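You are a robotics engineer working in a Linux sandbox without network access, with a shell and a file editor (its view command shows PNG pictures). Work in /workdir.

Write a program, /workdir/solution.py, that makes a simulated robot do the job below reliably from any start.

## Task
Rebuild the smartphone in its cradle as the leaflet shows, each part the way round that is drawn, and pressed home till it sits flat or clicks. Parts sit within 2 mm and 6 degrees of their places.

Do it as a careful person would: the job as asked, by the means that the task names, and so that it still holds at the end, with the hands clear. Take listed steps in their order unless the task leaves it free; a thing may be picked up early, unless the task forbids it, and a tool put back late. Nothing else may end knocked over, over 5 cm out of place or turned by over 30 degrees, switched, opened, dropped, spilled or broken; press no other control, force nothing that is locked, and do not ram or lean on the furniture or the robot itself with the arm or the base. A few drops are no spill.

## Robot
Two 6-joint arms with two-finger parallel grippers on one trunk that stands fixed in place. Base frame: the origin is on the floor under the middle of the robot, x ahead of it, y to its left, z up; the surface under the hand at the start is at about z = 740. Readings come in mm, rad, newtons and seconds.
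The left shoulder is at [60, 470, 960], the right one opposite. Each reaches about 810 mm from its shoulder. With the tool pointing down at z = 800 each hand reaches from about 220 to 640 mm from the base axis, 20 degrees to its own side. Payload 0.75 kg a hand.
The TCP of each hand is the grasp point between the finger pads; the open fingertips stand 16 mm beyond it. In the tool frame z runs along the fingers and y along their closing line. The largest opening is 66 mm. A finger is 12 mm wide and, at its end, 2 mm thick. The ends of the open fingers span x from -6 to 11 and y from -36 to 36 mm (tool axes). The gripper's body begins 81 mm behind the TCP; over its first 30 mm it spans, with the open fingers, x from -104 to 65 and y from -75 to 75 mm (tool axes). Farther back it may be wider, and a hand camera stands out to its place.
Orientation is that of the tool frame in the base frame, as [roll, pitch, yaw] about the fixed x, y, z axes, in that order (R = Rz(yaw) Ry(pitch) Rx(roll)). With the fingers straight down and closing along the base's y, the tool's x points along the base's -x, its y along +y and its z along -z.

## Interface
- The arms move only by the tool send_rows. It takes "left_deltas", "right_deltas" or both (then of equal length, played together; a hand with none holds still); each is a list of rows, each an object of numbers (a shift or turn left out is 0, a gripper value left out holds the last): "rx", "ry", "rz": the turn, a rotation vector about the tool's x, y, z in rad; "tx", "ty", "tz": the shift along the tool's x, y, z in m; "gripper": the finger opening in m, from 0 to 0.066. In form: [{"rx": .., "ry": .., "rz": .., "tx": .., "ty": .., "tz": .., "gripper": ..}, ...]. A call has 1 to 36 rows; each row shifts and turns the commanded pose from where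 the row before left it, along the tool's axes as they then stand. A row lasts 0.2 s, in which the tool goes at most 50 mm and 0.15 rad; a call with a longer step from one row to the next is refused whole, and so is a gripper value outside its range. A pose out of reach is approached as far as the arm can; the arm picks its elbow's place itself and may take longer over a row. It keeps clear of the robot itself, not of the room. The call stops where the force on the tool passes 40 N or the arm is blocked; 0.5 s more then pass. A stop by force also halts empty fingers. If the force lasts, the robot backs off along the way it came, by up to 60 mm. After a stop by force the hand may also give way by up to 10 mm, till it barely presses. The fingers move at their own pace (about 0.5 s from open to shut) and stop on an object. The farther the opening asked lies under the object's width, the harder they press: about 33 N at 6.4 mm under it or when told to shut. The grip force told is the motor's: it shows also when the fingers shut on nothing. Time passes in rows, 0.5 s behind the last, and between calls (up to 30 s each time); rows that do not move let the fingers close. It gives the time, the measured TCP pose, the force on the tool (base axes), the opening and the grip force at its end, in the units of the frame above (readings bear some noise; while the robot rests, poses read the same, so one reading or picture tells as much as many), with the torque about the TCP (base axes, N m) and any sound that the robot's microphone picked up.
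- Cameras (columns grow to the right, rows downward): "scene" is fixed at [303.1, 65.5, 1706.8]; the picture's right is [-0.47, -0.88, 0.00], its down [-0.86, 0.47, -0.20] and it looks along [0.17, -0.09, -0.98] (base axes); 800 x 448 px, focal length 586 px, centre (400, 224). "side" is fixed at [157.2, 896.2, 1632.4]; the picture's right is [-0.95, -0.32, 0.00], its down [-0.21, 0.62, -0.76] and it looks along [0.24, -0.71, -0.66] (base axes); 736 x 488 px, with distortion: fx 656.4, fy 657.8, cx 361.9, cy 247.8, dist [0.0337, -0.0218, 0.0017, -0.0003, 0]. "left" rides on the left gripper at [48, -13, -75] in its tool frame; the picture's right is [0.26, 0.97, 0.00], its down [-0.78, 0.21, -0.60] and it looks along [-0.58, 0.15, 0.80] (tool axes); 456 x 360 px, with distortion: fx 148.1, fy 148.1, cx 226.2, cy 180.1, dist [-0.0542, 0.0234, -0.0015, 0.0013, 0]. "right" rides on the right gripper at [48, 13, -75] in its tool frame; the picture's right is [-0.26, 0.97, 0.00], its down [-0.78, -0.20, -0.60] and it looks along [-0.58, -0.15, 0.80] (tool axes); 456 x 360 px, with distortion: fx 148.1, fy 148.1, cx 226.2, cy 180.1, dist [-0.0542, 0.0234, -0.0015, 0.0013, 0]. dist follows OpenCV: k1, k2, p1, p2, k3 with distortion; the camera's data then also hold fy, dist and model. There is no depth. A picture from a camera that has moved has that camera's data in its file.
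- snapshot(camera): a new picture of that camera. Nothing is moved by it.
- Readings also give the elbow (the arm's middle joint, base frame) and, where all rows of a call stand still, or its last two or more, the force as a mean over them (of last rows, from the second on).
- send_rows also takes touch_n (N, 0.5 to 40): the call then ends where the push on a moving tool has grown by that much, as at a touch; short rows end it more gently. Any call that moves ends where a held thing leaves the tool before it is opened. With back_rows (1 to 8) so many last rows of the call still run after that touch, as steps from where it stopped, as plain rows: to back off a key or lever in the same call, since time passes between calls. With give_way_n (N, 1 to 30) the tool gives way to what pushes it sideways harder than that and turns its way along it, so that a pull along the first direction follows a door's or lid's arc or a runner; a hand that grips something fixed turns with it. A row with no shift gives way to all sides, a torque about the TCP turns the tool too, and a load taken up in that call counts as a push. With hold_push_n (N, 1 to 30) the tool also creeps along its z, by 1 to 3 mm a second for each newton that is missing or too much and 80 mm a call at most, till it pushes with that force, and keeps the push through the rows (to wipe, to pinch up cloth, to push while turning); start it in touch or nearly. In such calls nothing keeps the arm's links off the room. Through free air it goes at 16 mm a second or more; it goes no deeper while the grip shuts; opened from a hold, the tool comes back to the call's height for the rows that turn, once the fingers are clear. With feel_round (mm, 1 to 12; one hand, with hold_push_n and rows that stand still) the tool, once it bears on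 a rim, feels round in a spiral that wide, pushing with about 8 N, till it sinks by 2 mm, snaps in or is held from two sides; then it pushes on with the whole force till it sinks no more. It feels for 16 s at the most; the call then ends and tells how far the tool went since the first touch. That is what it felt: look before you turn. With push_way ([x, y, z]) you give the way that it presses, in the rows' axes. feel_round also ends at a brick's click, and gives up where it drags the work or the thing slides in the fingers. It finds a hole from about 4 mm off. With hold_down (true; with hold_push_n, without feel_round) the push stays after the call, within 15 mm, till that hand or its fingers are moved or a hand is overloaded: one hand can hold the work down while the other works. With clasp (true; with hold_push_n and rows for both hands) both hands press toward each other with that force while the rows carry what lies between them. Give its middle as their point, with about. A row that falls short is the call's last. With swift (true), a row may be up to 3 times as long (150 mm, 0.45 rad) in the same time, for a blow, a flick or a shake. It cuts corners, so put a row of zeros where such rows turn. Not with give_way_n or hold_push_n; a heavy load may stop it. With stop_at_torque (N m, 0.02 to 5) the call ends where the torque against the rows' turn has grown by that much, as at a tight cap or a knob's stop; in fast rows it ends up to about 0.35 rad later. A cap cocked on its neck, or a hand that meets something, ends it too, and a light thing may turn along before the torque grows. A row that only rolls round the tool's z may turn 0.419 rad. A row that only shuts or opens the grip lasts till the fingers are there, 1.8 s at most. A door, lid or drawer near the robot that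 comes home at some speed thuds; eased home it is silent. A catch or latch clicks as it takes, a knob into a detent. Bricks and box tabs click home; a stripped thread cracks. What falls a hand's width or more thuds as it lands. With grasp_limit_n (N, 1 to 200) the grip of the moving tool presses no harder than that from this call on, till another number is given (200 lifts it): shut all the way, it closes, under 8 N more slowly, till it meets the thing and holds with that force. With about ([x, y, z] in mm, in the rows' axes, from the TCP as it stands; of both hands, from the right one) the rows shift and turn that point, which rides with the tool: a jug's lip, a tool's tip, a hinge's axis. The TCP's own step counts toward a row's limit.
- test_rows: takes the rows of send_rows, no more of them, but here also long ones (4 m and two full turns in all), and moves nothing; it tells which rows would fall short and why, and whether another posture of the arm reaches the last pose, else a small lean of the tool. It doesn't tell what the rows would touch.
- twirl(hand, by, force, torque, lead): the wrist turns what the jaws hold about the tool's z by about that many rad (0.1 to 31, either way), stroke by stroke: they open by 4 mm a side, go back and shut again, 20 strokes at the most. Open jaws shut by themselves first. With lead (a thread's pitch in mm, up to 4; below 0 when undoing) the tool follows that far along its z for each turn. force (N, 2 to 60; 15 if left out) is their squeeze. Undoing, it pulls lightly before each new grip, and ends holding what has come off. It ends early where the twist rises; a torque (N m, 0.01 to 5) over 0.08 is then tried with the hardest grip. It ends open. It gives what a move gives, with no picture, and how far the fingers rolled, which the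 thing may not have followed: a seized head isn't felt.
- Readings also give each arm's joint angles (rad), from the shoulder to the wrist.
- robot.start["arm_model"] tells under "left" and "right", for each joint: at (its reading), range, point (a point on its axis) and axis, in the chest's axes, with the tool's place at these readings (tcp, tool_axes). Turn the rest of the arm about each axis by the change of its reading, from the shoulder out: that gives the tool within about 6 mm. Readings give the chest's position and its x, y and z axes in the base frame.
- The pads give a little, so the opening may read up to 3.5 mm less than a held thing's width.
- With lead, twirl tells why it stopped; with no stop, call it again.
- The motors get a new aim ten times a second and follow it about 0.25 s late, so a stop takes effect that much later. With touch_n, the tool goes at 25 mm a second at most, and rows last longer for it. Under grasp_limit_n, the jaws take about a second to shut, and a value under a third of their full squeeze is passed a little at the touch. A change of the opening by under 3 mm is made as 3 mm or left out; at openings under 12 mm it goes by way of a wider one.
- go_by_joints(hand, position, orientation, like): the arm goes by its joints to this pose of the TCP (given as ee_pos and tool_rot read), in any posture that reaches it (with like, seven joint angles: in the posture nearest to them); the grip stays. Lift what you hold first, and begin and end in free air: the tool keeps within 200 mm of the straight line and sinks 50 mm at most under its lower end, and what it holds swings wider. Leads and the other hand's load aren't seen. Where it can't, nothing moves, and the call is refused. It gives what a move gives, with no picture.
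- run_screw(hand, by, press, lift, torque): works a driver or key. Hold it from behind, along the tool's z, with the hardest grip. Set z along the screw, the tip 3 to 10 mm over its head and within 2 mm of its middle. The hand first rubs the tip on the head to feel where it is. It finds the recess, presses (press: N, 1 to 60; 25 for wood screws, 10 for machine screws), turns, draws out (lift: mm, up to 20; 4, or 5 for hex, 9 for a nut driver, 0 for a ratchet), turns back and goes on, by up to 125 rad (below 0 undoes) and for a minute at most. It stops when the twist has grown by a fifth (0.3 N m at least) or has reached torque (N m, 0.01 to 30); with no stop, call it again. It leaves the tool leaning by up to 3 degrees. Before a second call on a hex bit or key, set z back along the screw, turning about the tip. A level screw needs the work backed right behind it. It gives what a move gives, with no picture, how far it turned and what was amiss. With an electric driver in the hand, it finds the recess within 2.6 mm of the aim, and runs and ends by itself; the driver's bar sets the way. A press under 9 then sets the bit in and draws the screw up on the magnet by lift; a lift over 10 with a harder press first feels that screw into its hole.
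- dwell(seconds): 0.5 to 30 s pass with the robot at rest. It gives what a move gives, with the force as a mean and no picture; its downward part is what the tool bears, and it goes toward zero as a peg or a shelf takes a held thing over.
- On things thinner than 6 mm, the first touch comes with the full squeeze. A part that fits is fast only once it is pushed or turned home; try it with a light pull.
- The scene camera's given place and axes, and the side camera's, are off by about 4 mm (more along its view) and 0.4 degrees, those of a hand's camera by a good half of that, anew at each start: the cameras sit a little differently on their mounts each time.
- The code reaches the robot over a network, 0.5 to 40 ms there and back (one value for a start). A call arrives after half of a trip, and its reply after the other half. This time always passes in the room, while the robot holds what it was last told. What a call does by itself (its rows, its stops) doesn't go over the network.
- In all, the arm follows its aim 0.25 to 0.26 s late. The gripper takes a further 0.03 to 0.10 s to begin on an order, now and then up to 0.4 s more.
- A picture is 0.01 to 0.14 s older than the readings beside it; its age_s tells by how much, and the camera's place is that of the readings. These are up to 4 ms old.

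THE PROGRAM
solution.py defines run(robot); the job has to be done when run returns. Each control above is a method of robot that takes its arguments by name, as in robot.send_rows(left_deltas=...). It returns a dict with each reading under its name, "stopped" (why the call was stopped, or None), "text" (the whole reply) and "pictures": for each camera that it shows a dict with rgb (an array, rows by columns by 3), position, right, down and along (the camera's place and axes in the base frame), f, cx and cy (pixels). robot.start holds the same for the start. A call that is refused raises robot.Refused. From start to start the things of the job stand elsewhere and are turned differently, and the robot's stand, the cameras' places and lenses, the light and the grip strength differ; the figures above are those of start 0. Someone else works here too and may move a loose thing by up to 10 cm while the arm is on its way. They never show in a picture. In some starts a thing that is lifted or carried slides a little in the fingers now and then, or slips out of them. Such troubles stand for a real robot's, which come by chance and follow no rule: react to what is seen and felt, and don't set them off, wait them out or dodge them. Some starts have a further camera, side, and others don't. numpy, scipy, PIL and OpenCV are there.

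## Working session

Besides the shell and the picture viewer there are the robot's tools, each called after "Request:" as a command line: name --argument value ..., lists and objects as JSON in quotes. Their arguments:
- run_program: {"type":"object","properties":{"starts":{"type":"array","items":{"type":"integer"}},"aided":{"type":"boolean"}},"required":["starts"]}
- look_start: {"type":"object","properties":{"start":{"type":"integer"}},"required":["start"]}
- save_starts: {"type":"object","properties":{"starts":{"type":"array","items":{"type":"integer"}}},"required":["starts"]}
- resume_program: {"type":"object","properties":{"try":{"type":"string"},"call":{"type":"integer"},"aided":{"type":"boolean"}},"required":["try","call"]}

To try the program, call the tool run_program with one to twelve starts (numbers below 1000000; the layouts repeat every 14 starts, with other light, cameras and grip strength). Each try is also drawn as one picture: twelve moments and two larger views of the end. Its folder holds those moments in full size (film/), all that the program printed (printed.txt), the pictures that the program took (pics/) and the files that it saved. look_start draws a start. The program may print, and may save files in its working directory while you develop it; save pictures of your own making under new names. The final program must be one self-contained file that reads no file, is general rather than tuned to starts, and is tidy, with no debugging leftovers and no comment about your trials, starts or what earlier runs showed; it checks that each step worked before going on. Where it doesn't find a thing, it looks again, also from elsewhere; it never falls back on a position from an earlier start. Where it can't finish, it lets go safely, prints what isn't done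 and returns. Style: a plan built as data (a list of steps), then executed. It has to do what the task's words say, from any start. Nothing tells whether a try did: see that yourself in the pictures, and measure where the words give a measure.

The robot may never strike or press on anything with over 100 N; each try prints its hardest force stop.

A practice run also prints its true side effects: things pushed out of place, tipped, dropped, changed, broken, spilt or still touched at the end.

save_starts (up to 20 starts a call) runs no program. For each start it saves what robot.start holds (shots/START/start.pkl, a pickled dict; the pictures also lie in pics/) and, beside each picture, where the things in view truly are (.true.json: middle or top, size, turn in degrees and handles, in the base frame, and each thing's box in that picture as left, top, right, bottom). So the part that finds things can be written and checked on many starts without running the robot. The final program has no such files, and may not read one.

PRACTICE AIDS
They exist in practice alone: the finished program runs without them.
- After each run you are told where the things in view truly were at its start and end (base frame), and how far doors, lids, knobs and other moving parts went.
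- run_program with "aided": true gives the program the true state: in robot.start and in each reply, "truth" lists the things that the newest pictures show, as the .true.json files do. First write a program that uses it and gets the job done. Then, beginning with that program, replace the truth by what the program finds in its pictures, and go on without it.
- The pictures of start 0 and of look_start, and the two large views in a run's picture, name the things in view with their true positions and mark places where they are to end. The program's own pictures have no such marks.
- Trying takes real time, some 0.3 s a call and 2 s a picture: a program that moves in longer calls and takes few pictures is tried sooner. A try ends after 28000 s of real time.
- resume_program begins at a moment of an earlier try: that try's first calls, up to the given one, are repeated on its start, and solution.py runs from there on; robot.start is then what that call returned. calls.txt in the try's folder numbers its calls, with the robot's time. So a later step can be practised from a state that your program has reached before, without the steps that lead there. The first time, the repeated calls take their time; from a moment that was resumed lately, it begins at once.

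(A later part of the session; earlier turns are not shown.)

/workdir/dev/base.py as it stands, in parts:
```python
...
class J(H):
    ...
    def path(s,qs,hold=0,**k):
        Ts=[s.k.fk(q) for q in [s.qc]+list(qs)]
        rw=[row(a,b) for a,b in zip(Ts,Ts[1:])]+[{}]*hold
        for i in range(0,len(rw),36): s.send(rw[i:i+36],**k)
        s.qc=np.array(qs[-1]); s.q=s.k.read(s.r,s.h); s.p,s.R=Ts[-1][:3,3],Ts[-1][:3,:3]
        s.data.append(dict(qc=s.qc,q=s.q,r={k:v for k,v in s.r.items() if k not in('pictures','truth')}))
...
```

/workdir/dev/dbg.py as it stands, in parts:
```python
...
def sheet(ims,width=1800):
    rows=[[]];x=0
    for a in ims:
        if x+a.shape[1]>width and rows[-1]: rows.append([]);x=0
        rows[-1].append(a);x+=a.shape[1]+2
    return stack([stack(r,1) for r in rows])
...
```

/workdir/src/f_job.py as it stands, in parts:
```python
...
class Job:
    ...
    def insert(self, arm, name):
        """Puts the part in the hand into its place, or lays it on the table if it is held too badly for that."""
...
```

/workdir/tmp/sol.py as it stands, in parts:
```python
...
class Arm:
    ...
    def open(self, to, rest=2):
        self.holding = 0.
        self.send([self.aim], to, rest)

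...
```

```bash
cd /workdir && sed -n '1202,1285p' runs/037_start20/trace.txt | cut -c1-200
```

```text
LEG battery left cost 0.0 heading -90 lean 28 tilt [0. 0.]
   run t=997.7 miss [ 1.81  5.42 -1.38] [20.38 -7.52  7.4 ] F [-6.   0.1  2.3] sag [ 0.  0. -1. 13. -7.  6.] q [-0.2   0.48  1.96 -0.65  0.82 -1.1 ]
  picture 144 t=997.7
   see l wide mat        like 0.76 sup 0.55 shift [-1.97  0.67 -3.56] [-6. 22.  4.] chi 5.8 blur 0.59
   see l battery         like 0.88 sup 0.68 shift [ 0.33 -0.91  1.43] [ 6.  5. -8.] chi 5.1 blur 0.59
   OFFSET battery [-105.74  256.5    -9.06   -0.88    1.1  -203.68]
   run t=999.6 miss [-0.28  0.42  0.77] [ 1.78 -2.33 -2.72] F [-6.2 -0.1  2.8] sag [ 0.  1. -1. 14. -6.  7.] q [-0.2   0.53  1.94 -0.64  0.8  -1.1 ]
  picture 145 t=999.6
   see l wide mat        like 0.65 sup 0.52 shift [-0.09  0.11 -0.99] [0. 3. 1.] chi 3.0 blur 0.55
   see l battery         like 0.90 sup 0.70 shift [-0.28 -0.24  1.1 ] [ 3. -1.  1.] chi 5.5 blur 0.55
   OFFSET battery [-105.96  256.47   -8.66   -0.72   -1.56 -203.36]
   run t=1002.2 miss [-0.42  0.43  0.06] [ 1.09  0.49 -4.71] F [-5.8  0.1  2.8] sag [-0.  1. -1. 16. -7.  4.] q [-0.2   0.53  1.94 -0.64  0.79 -1.11]
   run t=1003.8 miss [-0.53  0.36  0.05] [-0.33  1.13 -1.24] F [-6.2  0.3  1.9] sag [-0.  2. -1. 17. -5.  3.] q [-0.2   0.55  1.94 -0.65  0.78 -1.09]
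   at [-0.53  0.36  0.05] opening 66
   shut [-0.93  0.26  0.34] width 54.9 of 56
CK 663 held battery t=1007 truth [425.0, 304.0, 786.0] yaw -101.0 tilt 1 [782.0, 789.0]
   run t=1010.9 miss [ 1.41 -2.01  5.77] [-20.8  -23.07   4.55] F [-10.4   6.5   2.6] sag [  1.   0.   4.  -4. -13.  11.] q [-0.63  1.    0.93 -0.43  0.94 -2.  ]
  picture 146 t=1010.9
   see l cradle          like 0.94 sup 0.80 shift [-0.51 -0.56 -0.55] [-5. -4. -1.] chi 2.3 blur 0.55
   see l screen frame    like 0.95 sup 0.80 shift [ 0.    0.04 -0.13] [1. 1. 0.] chi 1.4 blur 0.56
   see l battery         like 0.93 sup 0.71 shift [ 0.01 -0.01  0.73] [  5. -38.   3.] chi 1.0 blur 0.57
   OFFSET battery [  0.57   0.99  15.46  -0.45 -47.83  -1.48]
   run t=1013.0 miss [ 1.6  -0.61 -0.31] [-3.38 -0.82 -3.82] F [-10.8   6.4   2. ] sag [  3.  -1.   4.  -7. -14.   9.] q [-0.62  1.01  0.94 -0.48  0.93 -1.97]
  picture 147 t=1013.0
   see l cradle          like 0.94 sup 0.80 shift [-0.21 -0.21  0.02] [ 0. -2. -1.] chi 2.0 blur 0.55
   see l screen frame    like 0.95 sup 0.80 shift [-0.02 -0.01 -0.1 ] [ 1.  1. -0.] chi 1.4 blur 0.56
   see l battery         like 0.92 sup 0.67 shift [-0.03 -0.02  0.01] [-7.  9.  0.] chi 0.2 blur 0.56
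   OFFSET battery [  0.03  -0.69  10.17 -34.18 -25.18   4.4 ]
   run t=1015.1 miss [-1.13 -0.08 -0.29] [ 2.39  5.14 -4.47] F [-10.9   6.2   2.3] sag [ 2. -1.  3. -4. -9.  8.] q [-0.62  1.02  0.94 -0.47  0.91 -1.97]
   run t=1016.7 miss [ 0.01 -0.8  -0.56] [-1.37  0.65 -1.79] F [-11.2   6.5   2.5] sag [ 2. -1.  4. -4. -9.  8.] q [-0.62  1.02  0.94 -0.47  0.92 -1.97]
   run t=1018.2 miss [ 0.21 -0.48 -0.87] [-1.42 -3.94 -4.48] F [-10.1   6.9   1.8] sag [  3.  -1.   3.  -5. -12.   5.] q [-0.62  1.02  0.93 -0.47  0.91 -1.98]
   push [ 0.49  0.22 -0.57] [-24. -28.  -3.]
   push [ 0.19 -0.28 -0.91] [-22. -30.  -2.]
   push [-0.43 -0.35 -0.09] [ -2. -30.  -1.]
  picture 148 t=1025.9
   see l cradle          like 0.93 sup 0.78 shift [0.01 0.04 0.26] [ 0. -2. -1.] chi 1.3 blur 0.55
   see l screen frame    like 0.93 sup 0.78 shift [0.01 0.04 0.03] [ 1.  1. -0.] chi 1.3 blur 0.56
   see l battery         like 0.89 sup 0.71 shift [ 0.08 -0.01  0.38] [10. -8.  0.] chi 1.1 blur 0.57
   OFFSET battery [ -0.27   0.24   1.01   6.82 -38.21   0.49]
  DRAWN battery True corner [-0.27 -0.23  0.12] [  7. -38.   0.] worst [-0.27 -0.2 ]
   room 10
NEWS 1029.3 ['heard: pop']
   run t=1042.2 miss [-3.6  -3.84 -1.25] [-4.08 11.7  -4.45] F [-5.1  7.4  1.8] sag [ -1.  -6.   1. -10.  -2.  -0.] q [-0.92  0.9   1.12  0.71  0.81  1.8 ]
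  picture 149 t=1042.2
   see l cradle          like 0.81 sup 0.64 shift [0.45 0.03 0.25] [ 4.  5. -0.] chi 2.0 blur 0.55
   see l screen frame    like 0.78 sup 0.55 shift [ 0.15 -0.07 -0.07] [-2. -1. -0.] chi 1.1 blur 0.56
   see l battery         like 0.89 sup 0.69 shift [ 0.26 -0.6  -0.39] [-3. -1.  3.] chi 0.6 blur 0.56
   run t=1044.9 miss [-1.94  1.23 -0.64] [-3.95  2.57  1.24] F [-3.8  8.4  1.7] sag [ -2.  -4.   0. -12.   3.   2.] q [-1.04  0.81  1.29  0.76  0.81  1.63]
  picture 150 t=1044.9
   see l cradle          like 0.83 sup 0.69 shift [ 0.11 -0.18 -0.04] [1. 3. 0.] chi 1.3 blur 0.55
   see l screen frame    like 0.81 sup 0.62 shift [ 0.05 -0.06 -0.01] [-1.  1.  0.] chi 0.7 blur 0.56
   see l battery         like 0.95 sup 0.80 shift [0.04 0.1  0.79] [5. 7. 2.] chi 2.4 blur 0.58
   run t=1047.5 miss [0.6  0.9  0.22] [ 4.85 -6.56 -6.64] F [-3.5  5.5  1.9] sag [-2. -4.  0. -7. -1. -5.] q [-0.89  0.67  1.57  0.84  0.63  1.62]
  picture 151 t=1047.5
   see l cradle          like 0.86 sup 0.71 shift [-0.58  0.46  0.21] [ 1.  0. -0.] chi 1.9 blur 0.56
   see l screen frame    like 0.85 sup 0.64 shift [-0.03 -0.13  0.09] [-0. -0.  1.] chi 1.4 blur 0.59
   see l battery         like 0.95 sup 0.79 shift [ 0.31 -0.14 -0.14] [-4.  4. -3.] chi 2.8 blur 0.62
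  INSPECT battery 3 [ 0.3  -0.49  0.22 -0.99  7.25  2.34] misfit [0.55 0.45]
CK 685 placed battery t=1048 truth [529.0, 45.0, 765.0] yaw -90.0 tilt 0 [762.0, 767.0]
CK 685 done battery t=1048 truth [529.0, 45.0, 765.0] yaw -90.0 tilt 0 [762.0, 767.0]
   run t=1050.0 miss [0.22 0.54 1.67] [-1.19 -4.23  5.25] F [-5.   8.1  2.5] sag [ -1.  -3.   2. -10.  -3.   2.] q [-0.98  0.83  1.25  0.73  0.8   1.71]
  picture 152 t=1050.0
   see l cradle          like 0.85 sup 0.70 shift [ 0.34  0.06 -0.11] [3. 1. 2.] chi 1.7 blur 0.61
   see l screen frame    like 0.84 sup 0.65 shift [ 0.08 -0.06 -0.09] [-0. -1.  1.] chi 1.0 blur 0.58
   see l vibration unit  like 0.92 sup 0.73 shift [-0.34 -0.44 -0.37] [ 7. 11. 10.] chi 0.6 blur 0.55
   see l loudspeaker     like 0.94 sup 0.74 shift [-0.09 -0.07 -0.52] [-19.  18.  -9.] chi 0.7 blur 0.55
   run t=1052.6 miss [-0.99 -0.09 -1.43] [-3.4   5.07  0.57] F [-2.3  8.2  1.8] sag [ -3.  -4.   1. -13.   5.   2.] q [-1.11  0.75  1.41  0.8   0.82  1.52]
  picture 153 t=1052.6
   see l cradle          like 0.85 sup 0.70 shift [-0.34 -0.56  0.49] [ 0. -2. -1.] chi 2.0 blur 0.55
   see l screen frame    like 0.83 sup 0.68 shift [ 0.1  -0.02 -0.05] [ 1.  0. -0.] chi 1.0 blur 0.55
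   see l vibration unit  like 0.92 sup 0.77 shift [ 0.11 -0.22 -0.45] [-16. -13.   5.] chi 0.6 blur 0.55
   see l loudspeaker     like 0.91 sup 0.66 shift [ 0.01 -0.   -0.23] [-1.  5. -1.] chi 0.4 blur 0.55
   run t=1055.0 miss [ 0.08 -0.29 -1.22] [ 6.35 -5.36 -3.83] F [-3.   6.6  1.2] sag [-3. -5. -1. -5.  0. -1.] q [-0.96  0.6   1.69  0.89  0.63  1.49]
  picture 154 t=1055.0
   see l cradle          like 0.86 sup 0.71 shift [0.02 0.52 0.23] [ 0.  4. -1.] chi 2.5 blur 0.55
   see l screen frame    like 0.86 sup 0.69 shift [-0.01 -0.08  0.1 ] [-1.  2.  1.] chi 1.7 blur 0.57
   see l vibration unit  like 0.93 sup 0.79 shift [-0.01 -0.02 -0.  ] [-4.  0.  0.] chi 0.1 blur 0.58
   see l loudspeaker     like 0.94 sup 0.79 shift [-0.07 -0.05  0.1 ] [ 2.  5. -1.] chi 0.6 blur 0.56
  INSPECT vibration unit 3 [ -0.23  -0.65  -0.86 -12.61  -2.5   14.83] misfit [ 0.77 -0.77]
  INSPECT loudspeaker 3 [ -0.14  -0.08  -0.68 -18.06  27.34 -11.33] misfit [ 0.27 -0.23]
CK 691 done vibration unit t=1055 truth [488.0, 23.0, 765.0] yaw -90.0 tilt 0 [762.0, 767.0]
CK 691 done loudspeaker t=1055 truth [488.0, 61.0, 765.0] yaw -90.0 tilt 0 [762.0, 767.0]
LEG speaker cover right cost 4.1 heading 0 lean 36 tilt [0. 4.]
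   run t=1061.0 miss [-2.39 -3.6  -6.19] [-11.46  -1.49   4.57] F [-3.6 -4.2  3.7] sag [-3. -1.  1.  5.  0. -4.] q [ 0.84  0.46  2.06 -1.11  0.59 -1.11]
```

```bash
cd /workdir && grep -l "pop" runs/0{29,30,31,32,33,34,35,36,37}*/trace.txt; for f in $(grep -l "pop" runs/0{29,30,31,32,33,34,35,36,37}*/trace.txt); do echo == $f; grep -B3 -A1 "pop" $f | cut -c1-160; done | head -150
```

```text
runs/037_start20/trace.txt
runs/037_start21/trace.txt
== runs/037_start20/trace.txt
   OFFSET battery [ -0.27   0.24   1.01   6.82 -38.21   0.49]
  DRAWN battery True corner [-0.27 -0.23  0.12] [  7. -38.   0.] worst [-0.27 -0.2 ]
   room 10
NEWS 1029.3 ['heard: pop']
   run t=1042.2 miss [-3.6  -3.84 -1.25] [-4.08 11.7  -4.45] F [-5.1  7.4  1.8] sag [ -1.  -6.   1. -10.  -2.  -0.] q [-0.92  0.9   1.12  0.71  0.81  1.8 ]
--
   push 17 [ 0.12 -1.01  1.44] F [ 9.  -8.5 19.1] aim1 1.080 False
NEWS 1210.9 ['heard: snap']
   push 22 [ 0.11 -1.13  1.72] F [ 17.4 -16.9  22.7] aim1 1.096 True
NEWS 1213.2 ['heard: pop']
  PRESSED board cover 22 True
--
   OFFSET back cover [  2.01  -0.1   12.21 -11.94  -5.74  -3.6 ]
   run t=1256.3 miss [ 2.62 -1.03  0.48] [-3.91 -1.72  0.52] F [-8.   9.5  2.9] sag [ -1.  -7.   2. -10.  -3.  -2.] q [-0.87  1.02  0.9   0.52  0.93  2.02]
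   run t=1257.8 miss [1.23 1.07 0.79] [-2.07 -1.93  1.97] F [-8.9 10.   2.6] sag [ -0.  -7.   2. -10.  -3.  -1.] q [-0.87  1.03  0.88  0.51  0.94  2.02]
NEWS 1259.4 ['heard: pop']
   run t=1259.4 miss [-0.3   1.31 -0.29] [ 2.55 -4.02 -1.19] F [-3.2  2.8  2.1] sag [ -0.  -6.   2. -10.  -5.  -1.] q [-0.87  1.03  0.87  0.51  0.94  2.03]
== runs/037_start21/trace.txt
   OFFSET battery [ -0.05   0.12   0.66  10.84 -30.32   4.82]
  DRAWN battery True corner [-0.17  0.01  0.1 ] [ 11. -30.   5.] worst [-0.22  0.13]
   room 10
NEWS 1120.9 ['heard: pop, pop']
   run t=1133.7 miss [-4.18 -1.88 -0.62] [-10.52  13.77  -8.03] F [-7.4 10.2  1.6] sag [  1.   0.   3. -11.  -8.  -4.] q [-0.92  0.9   1.11  0.71  0.82  1.85]
--
   push 12 [ 1.86 -1.    1.19] F [-1.   2.9 15.7] aim1 1.050 False
NEWS 1296.1 ['heard: snap']
   push 17 [ 2.17 -1.28  1.94] F [-1.1  1.8 18.9] aim1 1.066 True
NEWS 1297.0 ['heard: pop']
  PRESSED board cover 17 True
--
   see l back cover      like 0.92 sup 0.81 shift [ 0.04  0.17 -0.05] [-1.  1. -3.] chi 0.2 blur 0.81
   OFFSET back cover [-0.17 -1.01 12.28 -4.91  1.43 -7.81]
   run t=1346.7 miss [ 0.33 -0.31  1.11] [-8.46 -2.39  1.41] F [-5.1  7.3  1.9] sag [  2.   3.   3. -12.  -7.  -1.] q [-0.87  1.    0.93  0.51  0.88  2.05]
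NEWS 1348.3 ['heard: pop']
   run t=1348.3 miss [ 1.06 -0.95 -3.14] [ 1.27  0.13 -3.52] F [-9.1 11.6  4.3] sag [  3.   3.   2. -12.  -7.  -2.] q [-0.87  1.    0.95  0.51  0.86  2.04]
--
   push 22 [ 0.7  -0.4   1.72] F [ 2.5 -3.2 25.6] aim1 0.996 False
NEWS 1517.8 ['heard: snap']
   push 27 [ 1.35 -0.53  2.05] F [ 5.2 -3.8 26.7] aim1 1.011 True
NEWS 1518.7 ['heard: pop']
  PRESSED back cover 27 True
```

```bash
cd /workdir && grep -n -E "back cover|rough" runs/037_start24/trace.txt | head -60 | cut -c1-170
```

```text
3:     rough 1.565 [535.6   46.41] 4.0
4:     rough 0.582 [533.4   64.01] 16.0
5:     rough 0.573 [533.4  28.8] -12.0
6:     rough 0.372 [518.    44.21] 0.0
7:     rough 0.301 [553.2   44.21] 0.0
8:     rough 0.195 [540.    64.01] -32.0
9:     rough 0.076 [548.8  20. ] 28.0
10:     rough 0.073 [524.6  13.4] -32.0
18:     rough 0.687 [485.95 234.05] 20.0
19:     rough 0.322 [482.44 205.95] 8.0
20:     rough 0.165 [492.98 241.07] -28.0
21:     rough 0.141 [482.44 269.16] -4.0
22:     rough 0.126 [510.53 216.49] 4.0
23:     rough 0.084 [461.38 248.09] 32.0
24:     rough 0.080 [510.53 272.67] -12.0
25:     rough 0.051 [468.4  181.38] -8.0
34:     rough 0.470 [533.79 352.31] 165.0
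35:     rough 0.454 [522.53 352.31] -7.0
36:     rough 0.436 [520.92 355.52] 165.0
37:     rough 0.413 [546.67 349.09] 165.0
38:     rough 0.341 [530.58 365.18] 150.0
39:     rough 0.240 [559.54 345.87] -15.0
40:     rough 0.238 [524.14 342.65] -172.0
41:     rough 0.216 [508.05 358.74] 165.0
42:   candidate back cover [533.28 351.35 745.96] 165.0 0.84 0.84
43:   see l back cover      like 0.84 sup 0.84 shift [13.28 -0.2  -3.7 ] [ 6. 22. 48.] chi 2.8 blur 0.55
44:   see l back cover      like 0.84 sup 0.85 shift [-0.39 -0.72 -1.12] [-6. -2.  4.] chi 0.6 blur 0.63
45:FOUND back cover [527.36 353.04 741.3   -1.74   0.14 167.63]
48:     rough 0.624 [ 457.82 -131.33] -12.0
49:     rough 0.363 [ 454.57 -157.29] -4.0
50:     rough 0.259 [ 454.57 -105.37] 0.0
51:     rough 0.187 [ 480.53 -144.31] -24.0
52:     rough 0.181 [ 431.86 -124.84] -20.0
53:     rough 0.176 [ 451.33 -183.24] -4.0
54:     rough 0.157 [ 477.29 -170.27] 16.0
55:     rough 0.140 [ 480.53 -115.1 ] -32.0
64:back cover [526.95 349.65 741.15  -1.77   0.05 167.65]
1245:LEG back cover left cost 1.5 heading 0 lean 28 tilt [0. 0.]
1249:   see l back cover      like 0.79 sup 0.51 shift [0.94 1.04 2.62] [ 29.  21. -18.] chi 3.7 blur 0.55
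1250:   OFFSET back cover [ -20.21  303.88  -18.91  -60.25   46.93 2903.33]
1254:   see l back cover      like 0.78 sup 0.48 shift [-0.05  0.07  0.43] [ 6. -0. -2.] chi 2.1 blur 0.55
1255:   OFFSET back cover [ -20.2   303.88  -18.72  -60.09   51.62 2902.07]
1261:CK 630 held back cover t=964 truth [517.0, 351.0, 773.0] yaw -104.0 tilt 4 [764.0, 783.0]
1267:   see l back cover      like 0.76 sup 0.48 shift [1.09 0.21 0.97] [ 54. -18.   9.] chi 1.8 blur 0.55
1268:   OFFSET back cover [  3.89   6.58  22.34  79.94 -27.06   5.93]
1274:   see l back cover      like 0.73 sup 0.47 shift [ 0.15 -0.01 -0.18] [-6. -2. -2.] chi 0.3 blur 0.55
1275:   OFFSET back cover [-0.01  0.09 10.1  -6.32 -2.79  1.53]
1280:  HOVER back cover 2 lift 0.0 [-0.36  0.22  2.23] [-5.  0.  1.]
1287:   see l back cover      like 0.86 sup 0.51 shift [-0.77  0.38 -0.25] [  5. -31.   2.] chi 0.8 blur 0.55
1293:   see l back cover      like 0.90 sup 0.54 shift [-0.08  0.04  0.1 ] [-8.  7. -4.] chi 2.2 blur 0.55
1299:   see l back cover      like 0.88 sup 0.55 shift [ 0.14 -0.27  0.19] [16.  8.  7.] chi 5.1 blur 0.55
1300:  INSPECT back cover 3 [ -0.61   0.25   0.06  11.25 -18.01   3.35] misfit [0.73 1.63]
1301:CK 646 placed back cover t=989 truth [540.0, 46.0, 768.0] yaw 90.0 tilt 0 [763.0, 772.0]
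1311:  PRESSED back cover 32 False
1317:   see l back cover      like 0.87 sup 0.54 shift [-0.15 -0.57 -0.37] [  2. -30.   5.] chi 0.8 blur 0.55
1323:   see l back cover      like 0.90 sup 0.56 shift [ 0.03 -0.08  0.06] [-8.  9. -4.] chi 2.4 blur 0.55
1328:   see l back cover      like 0.82 sup 0.58 shift [-0.03 -0.22  0.19] [11.  3.  3.] chi 3.2 blur 0.59
1329:  INSPECT back cover 3 [ -0.1   -0.69  -0.13   6.31 -19.44   3.98] misfit [0.96 1.38]
1339:  PRESSED back cover 32 False
1345:   see l back cover      like 0.88 sup 0.55 shift [-1.1   0.26 -0.15] [  2. -32.   1.] chi 0.9 blur 0.56
```

```bash
cd /workdir && awk '/LEG card reader/{p=1} p' runs/037_start18/trace.txt | grep -v -E "see . (cradle|screen)" | tail -75 | cut -c1-190; tail -12 runs/037_start18/printed.txt
```

```text
  picture 101 t=638.6
   see r main board      like 0.95 sup 0.76 shift [-0.07 -0.01 -0.05] [ 0.  0. -2.] chi 0.9 blur 0.92
   see r card reader     like 0.87 sup 0.62 shift [ 0.3  -0.01  0.18] [-21. -23.  -5.] chi 0.5 blur 0.89
   OFFSET card reader [ -1.26  -0.03  12.07  13.56 -16.99  -6.86]
   run t=640.6 miss [ 1.35 -2.43  0.28] [-5.73  1.87 -3.92] F [ -9.6 -11.3   2.3] sag [ -0.  -1.   8.  12. -11.   2.] q [ 0.86  1.15  0.69 -0.55  0.9  -1.99]
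   run t=642.1 miss [-0.22  0.27 -0.28] [-2.38  1.49  4.16] F [ -9.4 -12.4   2.9] sag [ -0.  -0.   8.  12. -10.   3.] q [ 0.86  1.15  0.69 -0.55  0.9  -1.99]
   run t=643.6 miss [-0.7  -0.29 -0.29] [-2.72 -1.38  2.23] F [ -9.2 -12.7   2.2] sag [ -1.  -0.   8.  12. -11.   3.] q [ 0.86  1.16  0.67 -0.54  0.9  -1.99]
   run t=645.2 miss [-1.31  0.37  0.43] [-0.07 -0.7   5.83] F [-10.5 -12.2   2.4] sag [ -1.   0.   9.  12. -11.   6.] q [ 0.86  1.17  0.67 -0.55  0.91 -1.99]
   run t=646.7 miss [-0.    0.26 -0.58] [-0.12 -0.53  0.12] F [ -9.4 -11.7   2.8] sag [ -1.   0.   8.  12. -11.   5.] q [ 0.86  1.15  0.68 -0.55  0.9  -1.99]
  HOVER card reader 2 lift 0.0 [-0.   -0.26  3.88] [35.  1. -0.]
   room 10
   run t=650.9 miss [ 0.2  -3.46 -3.34] [-10.24   8.16  -5.17] F [1.9 4.2 1.7] sag [-1. -2.  6.  7. -7.  2.] q [ 0.89  1.14  0.61 -0.57  1.03 -2.03]
  picture 102 t=650.9
   see r main board      like 0.88 sup 0.75 shift [-0.97  0.26  0.14] [ 1. -1. 21.] chi 2.2 blur 0.85
   see r card reader     like 0.98 sup 0.85 shift [-0.18  0.42  1.09] [ 15. -17. -46.] chi 1.4 blur 0.80
   run t=653.4 miss [-1.06  3.33  1.42] [6.09 4.99 3.88] F [-6.2 -9.4  1.9] sag [-2.  1.  8. 13. -1.  3.] q [ 0.99  0.96  0.98 -0.67  0.93 -1.8 ]
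  picture 103 t=653.4
   see r main board      like 0.92 sup 0.82 shift [0.07 0.08 0.16] [ 5.  2. -2.] chi 1.2 blur 0.83
   see r card reader     like 0.98 sup 0.83 shift [-0.17 -0.08  0.6 ] [16. 32.  1.] chi 1.2 blur 0.86
   run t=656.0 miss [ 0.36  0.16 -1.05] [-3.91 -2.82  3.7 ] F [-5.7 -7.   1.8] sag [-1.  2.  6. 10. -3.  5.] q [ 0.85  0.8   1.29 -0.71  0.74 -1.82]
  picture 104 t=656.0
   see r main board      like 0.94 sup 0.83 shift [-0.24  0.18  0.54] [7. 3. 4.] chi 3.3 blur 0.89
   see r card reader     like 0.99 sup 0.85 shift [-0.06  0.02  0.03] [-3.  3.  1.] chi 0.5 blur 0.90
  INSPECT card reader 3 [ -0.29   0.31   1.33  23.53  15.25 -44.42] misfit [0.68 1.64]
CK 448 placed card reader t=656 truth [571.0, -19.0, 768.0] yaw -91.0 tilt 2 [766.0, 769.0]
   run t=658.9 miss [-0.66  0.52  1.41] [-3.   -6.47  2.2 ] F [-6.5 -8.3  2.7] sag [-2.  2.  7.  6. -8.  5.] q [ 0.83  0.99  1.04 -0.65  0.51 -2.21]
   run t=660.4 miss [0.68 0.79 0.43] [ 4.35 -3.89  2.41] F [-5.8 -8.5  3.4] sag [ -1.   2.   8.   8. -11.   7.] q [ 0.83  1.    1.04 -0.68  0.5  -2.18]
   run t=661.9 miss [ 0.6  -0.59 -0.56] [-2.21 -0.88 -2.  ] F [-7.9 -9.7  3.8] sag [ -1.   2.   7.   6. -10.   7.] q [ 0.83  1.    1.04 -0.69  0.49 -2.18]
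NEWS 663.0 ['heard: snap']
   push 7 [0.61 0.61 1.99] F [-3.4 -5.3  7.5] aim1 1.027 True
  PRESSED card reader 7 True
   run t=667.6 miss [-0.93 -1.49 -0.66] [ 2.54  3.18 -2.58] F [-3.1 -4.8  3. ] sag [-2. -0.  6.  8. -6.  4.] q [ 0.89  1.16  0.59 -0.57  1.04 -2.04]
  picture 105 t=667.6
   see r main board      like 0.91 sup 0.79 shift [ 0.14 -0.16  0.02] [1. 2. 7.] chi 0.6 blur 0.86
   see r card reader     like 0.98 sup 0.88 shift [-0.11  0.26  0.56] [ 32.  10. -45.] chi 1.1 blur 0.82
   run t=670.2 miss [-0.98  1.68  0.56] [ 5.1   1.42 -0.34] F [-6.1 -9.3  1. ] sag [-3.  2.  6. 13. -2.  4.] q [ 0.98  0.96  0.97 -0.66  0.94 -1.82]
  picture 106 t=670.2
   see r main board      like 0.92 sup 0.82 shift [ 0.06 -0.01  0.01] [ 6.  2. -2.] chi 0.9 blur 0.84
   see r card reader     like 0.98 sup 0.83 shift [-0.03 -0.08 -0.24] [-4.  4. -5.] chi 1.0 blur 0.86
   run t=672.9 miss [ 2.21 -0.48 -0.16] [-7.2  -5.13  2.88] F [-6.6 -6.8  2.9] sag [-1.  1.  6.  7. -6.  4.] q [ 0.85  0.8   1.3  -0.71  0.73 -1.81]
  picture 107 t=672.9
   see r main board      like 0.96 sup 0.84 shift [-0.14  0.15  0.31] [ 1.  3. -1.] chi 2.2 blur 0.87
   see r card reader     like 0.99 sup 0.84 shift [ 0.01 -0.01 -0.1 ] [-8.  0. -4.] chi 0.6 blur 0.83
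  INSPECT card reader 3 [ -0.02   0.18   0.11  18.04   9.63 -49.84] misfit [0.54 0.33]
CK 460 done card reader t=673 truth [571.0, -19.0, 766.0] yaw -91.0 tilt 2 [765.0, 768.0]
   run t=675.6 miss [-1.54  0.49  2.29] [ 4.87 -5.   -0.02] F [ -9.5 -11.3   2.3] sag [-2.  1.  7. 11. -7.  3.] q [ 0.85  1.07  0.76 -0.44  0.82 -2.36]
  picture 108 t=675.6
   see r main board      like 0.95 sup 0.82 shift [-1.02  0.2   0.48] [10. 19. 44.] chi 1.2 blur 0.82
   run t=678.3 miss [ 0.62  0.04 -0.28] [0.75 0.1  1.24] F [ -5.9 -10.7   2. ] sag [-2.  1.  6. 13. -4.  3.] q [ 1.    1.02  0.86 -0.64  0.99 -1.84]
  picture 109 t=678.3
   see r main board      like 0.96 sup 0.83 shift [ 0.14 -0.02  0.47] [15. -2. -2.] chi 2.3 blur 0.82
   run t=681.0 miss [0.48 0.16 0.14] [-2.03 -2.12  2.02] F [-5.6 -7.5  1.7] sag [-1.  1.  7. 14. -4.  4.] q [ 0.87  0.84  1.23 -0.69  0.77 -1.83]
  picture 110 t=681.0
   see r main board      like 0.97 sup 0.83 shift [-0.1   0.15  0.26] [4. 2. 1.] chi 1.8 blur 0.85
  INSPECT main board 3 [-1.    0.25  1.06 28.02 19.08 42.86] misfit [2.14 2.04]
Traceback (most recent call last):
  File "solution.py", line 1546, in run
    try: experiment(job)
         ~~~~~~~~~~^^^^^
  File "solution.py", line 1535, in experiment
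    action(job, *names)
    ~~~~~~^^^^^^^^^^^^^
  File "solution.py", line 1434, in confirm
    self.fit(name)
    ~~~~~~~~^^^^^^
  File "solution.py", line 1423, in fit
    elif self.carry(name):
         ~~~~~~~~~~^^^^^^
  File "solution.py", line 1356, in carry
    leg = self.next_leg(name)
  File "solution.py", line 1195, in next_leg
    raise Unfinished(f'the {name} is out of reach')
<run_path>.Unfinished: the main board is out of reach

END calls 466 pictures 111 cpu 47
    self.fit(name)
    ~~~~~~~~^^^^^^
  File "solution.py", line 1423, in fit
    elif self.carry(name):
         ~~~~~~~~~~^^^^^^
  File "solution.py", line 1356, in carry
    leg = self.next_leg(name)
  File "solution.py", line 1195, in next_leg
    raise Unfinished(f'the {name} is out of reach')
<run_path>.Unfinished: the main board is out of reach

END calls 466 pictures 111 cpu 47
```

```bash
cd /workdir && sed -n 28,46p runs/037_start24/trace.txt | cut -c1-150; grep -n "picture" runs/037_start24/trace.txt | sed -n '1,5p'; sed -n 1245,1250p runs/037_start24/trace.txt | cut -c1-100; python3 - <<'E'
import pickle,cv2,numpy as np,sys
sys.path.insert(0,'dev'); import dbg
L=pickle.load(open('runs/037_start24/log.pkl','rb'))
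idx=[2]+[i for i,l in enumerate(L) if 940<float(l['tag'])<962][:2]
print(idx)
cv2.imwrite('tmp/v.png',dbg.sheet([cv2.resize(np.ascontiguousarray(L[i]['pic']['rgb'][:,:,::-1]),None,fx=1.3,fy=1.3) for i in idx],1850))
E
```

```text
   see l wide mat        like 0.82 sup 0.71 shift [-0.01  0.01 -0.04] [-0. -0. -0.] chi 0.2 blur 0.55
   see l cradle          like 0.97 sup 0.87 shift [-5.38 -1.01 -0.07] [-1.  0. -1.] chi 1.6 blur 0.55
   see l left tool       like 0.93 sup 0.75 shift [-0.01 -0.13 -0.06] [-0. -1. -1.] chi 1.3 blur 0.55
   run t=20.2 miss [0.21 0.37 0.21] [ 7.1  -2.54 -1.11] F [-4.7  3.4  0.8] sag [ 0.  0.  2.  2. -4. -4.] q [-0.65  0.29  1.91  0.66  0.55  1.93]
  picture 2 t=20.2
   see l wide mat        like 0.82 sup 0.70 shift [-0.59  0.06 -0.21] [ 0.  2. -1.] chi 1.8 blur 0.55
     rough 0.470 [533.79 352.31] 165.0
     rough 0.454 [522.53 352.31] -7.0
     rough 0.436 [520.92 355.52] 165.0
     rough 0.413 [546.67 349.09] 165.0
     rough 0.341 [530.58 365.18] 150.0
     rough 0.240 [559.54 345.87] -15.0
     rough 0.238 [524.14 342.65] -172.0
     rough 0.216 [508.05 358.74] 165.0
   candidate back cover [533.28 351.35 745.96] 165.0 0.84 0.84
   see l back cover      like 0.84 sup 0.84 shift [13.28 -0.2  -3.7 ] [ 6. 22. 48.] chi 2.8 blur 0.55
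   see l back cover      like 0.84 sup 0.85 shift [-0.39 -0.72 -1.12] [-6. -2.  4.] chi 0.6 blur 0.63
FOUND back cover [527.36 353.04 741.3   -1.74   0.14 167.63]
   run t=27.1 miss [-0.6   0.83  0.65] [ 8.76 -2.98  1.97] F [-4.1 -5.2  1.3] sag [-1.  1.  4. 11. -3.  2.] q [ 0.78  0.38  1.79 -0.71  0.66 -1.86]
2:  picture 0 t=13.4
17:  picture 1 t=16.9
32:  picture 2 t=20.2
47:  picture 3 t=27.1
68:  picture 4 t=34.4
LEG back cover left cost 1.5 heading 0 lean 28 tilt [0. 0.]
   run t=952.7 miss [1.91 4.13 1.47] [21.99 -8.53 -0.55] F [-12.5   2.4   2.2] sag [ -0.   2.   3.  
  picture 158 t=952.7
   see l wide mat        like 0.92 sup 0.74 shift [-1.5  -0.62  0.84] [-1.  8. -1.] chi 2.5 blur 0.5
   see l back cover      like 0.79 sup 0.51 shift [0.94 1.04 2.62] [ 29.  21. -18.] chi 3.7 blur 0.5
   OFFSET back cover [ -20.21  303.88  -18.91  -60.25   46.93 2903.33]
[2, 155, 156]
```

View /workdir/tmp/v.png

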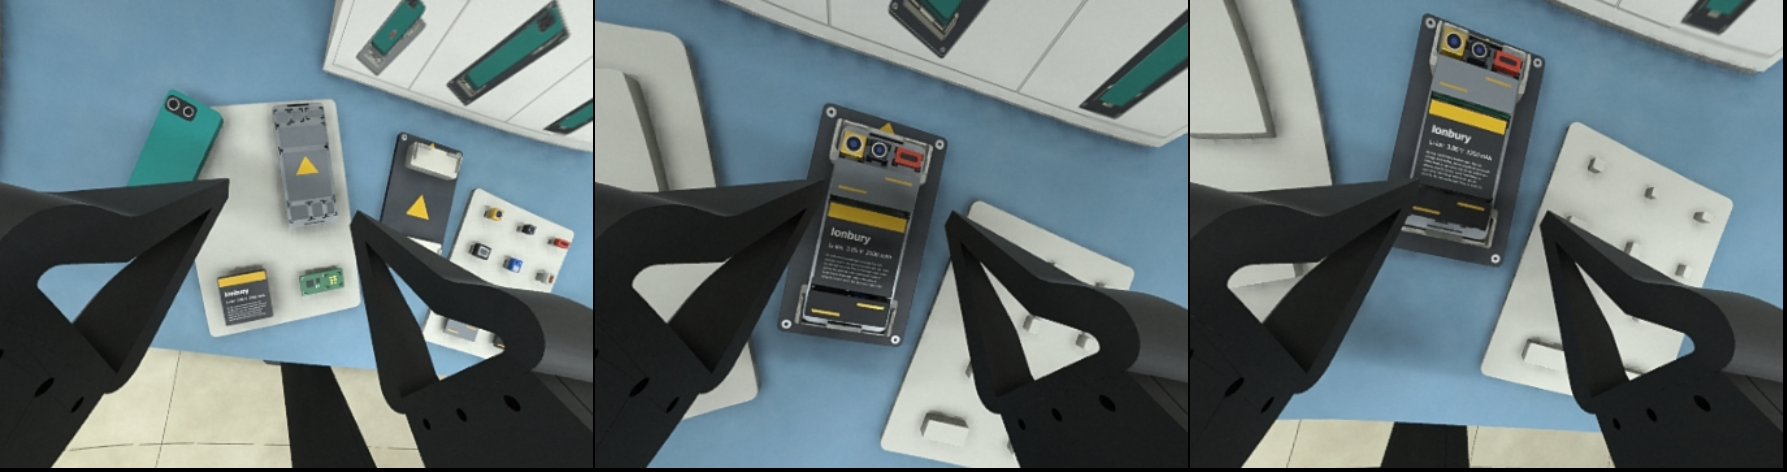

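```bash
cd /workdir && awk '/LEG main board/{p=1} p' runs/037_start18/trace.txt | grep -v -E "see . (cradle|screen|wide mat|module)" | head -75 | cut -c1-170
```

```text
LEG main board left cost 7.5 heading 0 lean 36 tilt [ 0. 10.]
   run t=564.2 miss [ 0.53  1.14 -2.63] [ 5.02 -1.16  3.64] F [-3.7  6.1  1.9] sag [-1.  1. -0. -4.  1. -6.] q [-0.96  0.6   1.78  0.99  0.65  1.33]
  picture 90 t=564.2
   see l main board      like 0.95 sup 0.87 shift [-0.21 -0.29 -0.01] [1. 0. 2.] chi 0.8 blur 0.73
   OFFSET main board [-137.33  140.07   -9.71   -1.38    0.8    98.87]
   run t=566.0 miss [-0.01  1.01  1.23] [2.01 2.69 1.12] F [-3.4  5.8  2.5] sag [-1.  1.  0. -2.  4. -5.] q [-0.96  0.65  1.77  1.04  0.62  1.26]
  picture 91 t=566.0
   see l main board      like 0.91 sup 0.83 shift [-0.09 -0.15 -0.  ] [ 1. -0. -1.] chi 1.4 blur 0.71
   OFFSET main board [-137.39  140.     -9.7    -0.76    0.86   97.73]
   run t=568.6 miss [ 0.5   1.08 -0.39] [-2.33 -2.04  3.97] F [-3.7  5.5  1.8] sag [-1.  1.  0. -4.  3. -3.] q [-0.96  0.65  1.77  1.03  0.62  1.28]
   run t=570.1 miss [ 0.41  0.24 -0.16] [ 1.33  2.53 -0.21] F [-3.6  6.7  2.2] sag [-1.  1.  0. -4.  4. -2.] q [-0.96  0.65  1.78  1.04  0.62  1.26]
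   run t=571.7 miss [ 1.01 -0.68  0.96] [ 1.08 -2.38 -0.86] F [-2.8  5.8  3.4] sag [-0.  1.  1. -3.  3. -1.] q [-0.96  0.67  1.77  1.05  0.61  1.25]
   run t=573.2 miss [-0.2   0.13  1.26] [ 1.82 -1.4  -0.26] F [-3.4  5.2  3.1] sag [-0.  1.  2. -3.  3. -1.] q [-0.95  0.67  1.77  1.05  0.62  1.25]
   run t=574.7 miss [-0.28 -0.51 -0.65] [ 3.45 -0.42 -6.03] F [-2.4  5.9  2.8] sag [-0.  0.  2. -3.  2. -3.] q [-0.95  0.67  1.77  1.04  0.62  1.26]
   run t=576.3 miss [ 0.47  1.   -0.59] [ 2.38  2.45 -3.62] F [-1.4  4.4  3.4] sag [-0.  1.  2. -2.  2. -4.] q [-0.96  0.67  1.77  1.05  0.62  1.25]
   at [ 0.47  1.   -0.59] opening 65
   shut [ 0.61  1.08 -0.16] width 52.5 of 53
CK 396 held main board t=580 truth [434.0, 134.0, 783.0] yaw -84.0 tilt 0 [781.0, 785.0]
   run t=583.3 miss [-0.95 -2.62  3.06] [ -1.28 -12.8   -7.26] F [-8.7 12.2  3.4] sag [ -1.  -1.   4.  -4.  -7. -11.] q [-0.89  1.15  0.69  0.64  0.82  1.89]
  picture 92 t=583.3
   see l main board      like 0.87 sup 0.75 shift [-0.21  0.27  0.79] [56.  1.  9.] chi 1.3 blur 0.77
   OFFSET main board [  1.61   1.63  20.61 -81.18 -70.3   18.21]
   run t=585.2 miss [0.83 0.86 0.65] [-3.11 -3.1   5.72] F [-10.   11.1   3.3] sag [ 0.  0.  4. -7. -8. -6.] q [-0.89  1.15  0.74  0.67  0.76  1.86]
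  picture 93 t=585.2
   see l main board      like 0.90 sup 0.71 shift [ 0.15 -0.14 -0.3 ] [  4. -44.  -2.] chi 0.9 blur 0.79
   OFFSET main board [   0.65   -2.06   10.64  -97.17 -124.96   -3.79]
   run t=587.3 miss [1.17 0.42 0.7 ] [-0.08 -3.71 -3.09] F [-10.   12.5   3. ] sag [  1.   0.   5.  -8. -10.  -7.] q [-0.88  1.16  0.69  0.58  0.79  1.93]
   run t=588.8 miss [-1.59 -0.56 -2.01] [-5.14  7.77 -1.3 ] F [-4.8  7.2  1.6] sag [  0.   0.   4. -11.  -7.  -7.] q [-0.87  1.16  0.69  0.6   0.79  1.93]
   run t=590.3 miss [ 1.2   1.   -0.25] [ 5.58 -3.13  7.05] F [-9.3 12.   2.6] sag [ 1.  0.  4. -9. -8. -5.] q [-0.87  1.15  0.71  0.58  0.78  1.93]
   run t=591.8 miss [-1.13 -0.63 -1.02] [ 0.67  5.34 -2.21] F [-10.1  12.4   3.5] sag [-0. -0.  4. -9. -4. -6.] q [-0.87  1.17  0.7   0.6   0.78  1.92]
   run t=593.4 miss [-0.53  0.74 -0.15] [ 1.39 -0.77  0.05] F [-8.9 12.2  2.9] sag [-1. -0.  3. -8. -4. -6.] q [-0.87  1.18  0.68  0.59  0.78  1.93]
   push [ 1.43  2.24 -0.02] [-109.  -77.    4.]
   push [-1.18 -0.27 -0.05] [-108.  -69.    3.]
   push [-1.93 -0.2   0.16] [-114.  -59.    6.]
  picture 94 t=601.0
   see l main board      like 0.85 sup 0.74 shift [ 0.61 -0.11 -0.06] [-13.  31. -17.] chi 1.7 blur 0.80
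   OFFSET main board [  -0.88   -0.1     3.9  -129.1   -28.01  -20.67]
  DRAWN main board True corner [-0.27  0.1   0.15] [-129.  -28.  -21.] worst [-1.24  0.64]
   room 10
   run t=608.0 miss [-0.05  0.16  1.29] [ 3.39 -3.23  1.89] F [-10.6  11.3   1.8] sag [-1. -1.  5. -7. -7. -5.] q [-0.85  1.1   0.71  0.42  0.84  2.4 ]
  picture 95 t=608.0
   see l main board      like 0.94 sup 0.86 shift [-0.03 -0.05 -0.67] [23. 10. 11.] chi 0.8 blur 0.78
   run t=611.1 miss [-1.36  0.99 -2.67] [ 6.05 10.72 -0.  ] F [0.3 1.6 1.6] sag [-2.  0.  2. -2.  4. -4.] q [-1.    1.05  0.8   0.62  1.    1.89]
  picture 96 t=611.1
   see l main board      like 0.95 sup 0.86 shift [0.21 0.1  0.47] [-13.  14.  -1.] chi 3.1 blur 0.76
   run t=613.9 miss [ 2.43 -0.87  2.11] [-4.24 -7.04 -6.46] F [-5.3  6.8  2.6] sag [ -0.  -1.   4.  -6.  -2. -10.] q [-0.87  0.85  1.2   0.67  0.79  1.87]
  picture 97 t=613.9
   see l main board      like 0.96 sup 0.88 shift [ 0.05 -0.12  0.21] [ 3. -0.  0.] chi 1.8 blur 0.81
  INSPECT main board 3 [ 0.09 -0.03 -0.18 14.32 23.33 11.06] misfit [0.38 0.48]
CK 419 placed main board t=614 truth [571.0, -4.0, 764.0] yaw -89.0 tilt 0 [762.0, 766.0]
CK 419 done main board t=614 truth [571.0, -4.0, 764.0] yaw -89.0 tilt 0 [762.0, 766.0]
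LEG card reader right cost 3.7 heading 0 lean 36 tilt [0. 2.]
   run t=620.5 miss [ 0.25 -2.35 -1.8 ] [-7.59 -2.3   6.99] F [-4.  -4.2  2.4] sag [-2. -1.  2.  3. -1.  7.] q [ 0.76  0.49  2.02 -1.18  0.57 -1.12]
  picture 98 t=620.5
   see r card reader     like 0.95 sup 0.80 shift [ 0.47  0.2  -0.03] [-0.  0. -1.] chi 1.0 blur 0.84
   OFFSET card reader [-120.86 -231.56  -11.75   -1.39    0.69 -257.83]
   run t=622.4 miss [ 0.29 -0.87  1.21] [-3.59 -1.12 -2.51] F [-2.9 -4.   2.1] sag [-1. -2.  3.  0. -2.  5.] q [ 0.76  0.55  2.02 -1.28  0.55 -1.01]
  picture 99 t=622.4
   see r card reader     like 0.93 sup 0.78 shift [0.15 0.05 0.01] [-0. -0.  0.] chi 1.0 blur 0.81
   OFFSET card reader [-120.76 -231.53  -11.76   -1.38    0.51 -257.81]
   run t=625.1 miss [ 0.86  0.65 -1.26] [ 3.81  3.26 -1.83] F [-3.3 -3.1  3.3] sag [-1. -2.  2.  4.  0.  3.] q [ 0.76  0.55  2.02 -1.3   0.55 -1.  ]
   run t=626.7 miss [ 0.22  0.04 -0.74] [-6.5   2.21  0.07] F [-1.6 -3.5  3.4] sag [-1. -2.  2.  1.  2.  4.] q [ 0.76  0.55  2.02 -1.3   0.54 -0.99]
   run t=628.2 miss [-0.17 -0.38  0.83] [-0.37 -2.2  -3.32] F [-3.3 -5.4  3.3] sag [-1. -2.  2.  1. -0.  1.] q [ 0.76  0.57  2.02 -1.31  0.54 -0.98]
   run t=629.7 miss [0.88 0.22 0.25] [-1.67 -1.87  4.51] F [-2.9 -3.5  3.5] sag [-1. -2.  2.  1. -1.  3.] q [ 0.76  0.56  2.02 -1.31  0.55 -0.98]
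   at [0.88 0.22 0.25] opening 29
   shut [ 0.66 -0.31  0.55] width 15.9 of 17
CK 431 held card reader t=633 truth [452.0, -252.0, 783.0] yaw -105.0 tilt 2 [782.0, 785.0]
   run t=636.7 miss [-1.32  2.03  6.16] [ 9.35 -6.67 -0.25] F [ -9.3 -12.5   2.5] sag [-2.  0.  8. 13. -8.  3.] q [ 0.87  1.15  0.66 -0.58  0.94 -2.01]
  picture 100 t=636.7
   see r main board      like 0.93 sup 0.78 shift [ 0.1   0.04 -0.02] [0. 0. 1.] chi 0.7 blur 0.85
   see r card reader     like 0.85 sup 0.53 shift [-0.13  0.27 -0.18] [-17.  -7.  16.] chi 0.5 blur 0.87
   OFFSET card reader [ 0.9  -1.93 14.76  9.95 -0.58 17.32]
   run t=638.6 miss [ 1.62 -0.   -0.67] [ 1.25 -4.69  2.65] F [ -9.  -12.1   3.6] sag [ -1.   1.   8.  17. -13.   6.] q [ 0.87  1.15  0.67 -0.58  0.93 -1.98]
  picture 101 t=638.6
   see r main board      like 0.95 sup 0.76 shift [-0.07 -0.01 -0.05] [ 0.  0. -2.] chi 0.9 blur 0.92
```

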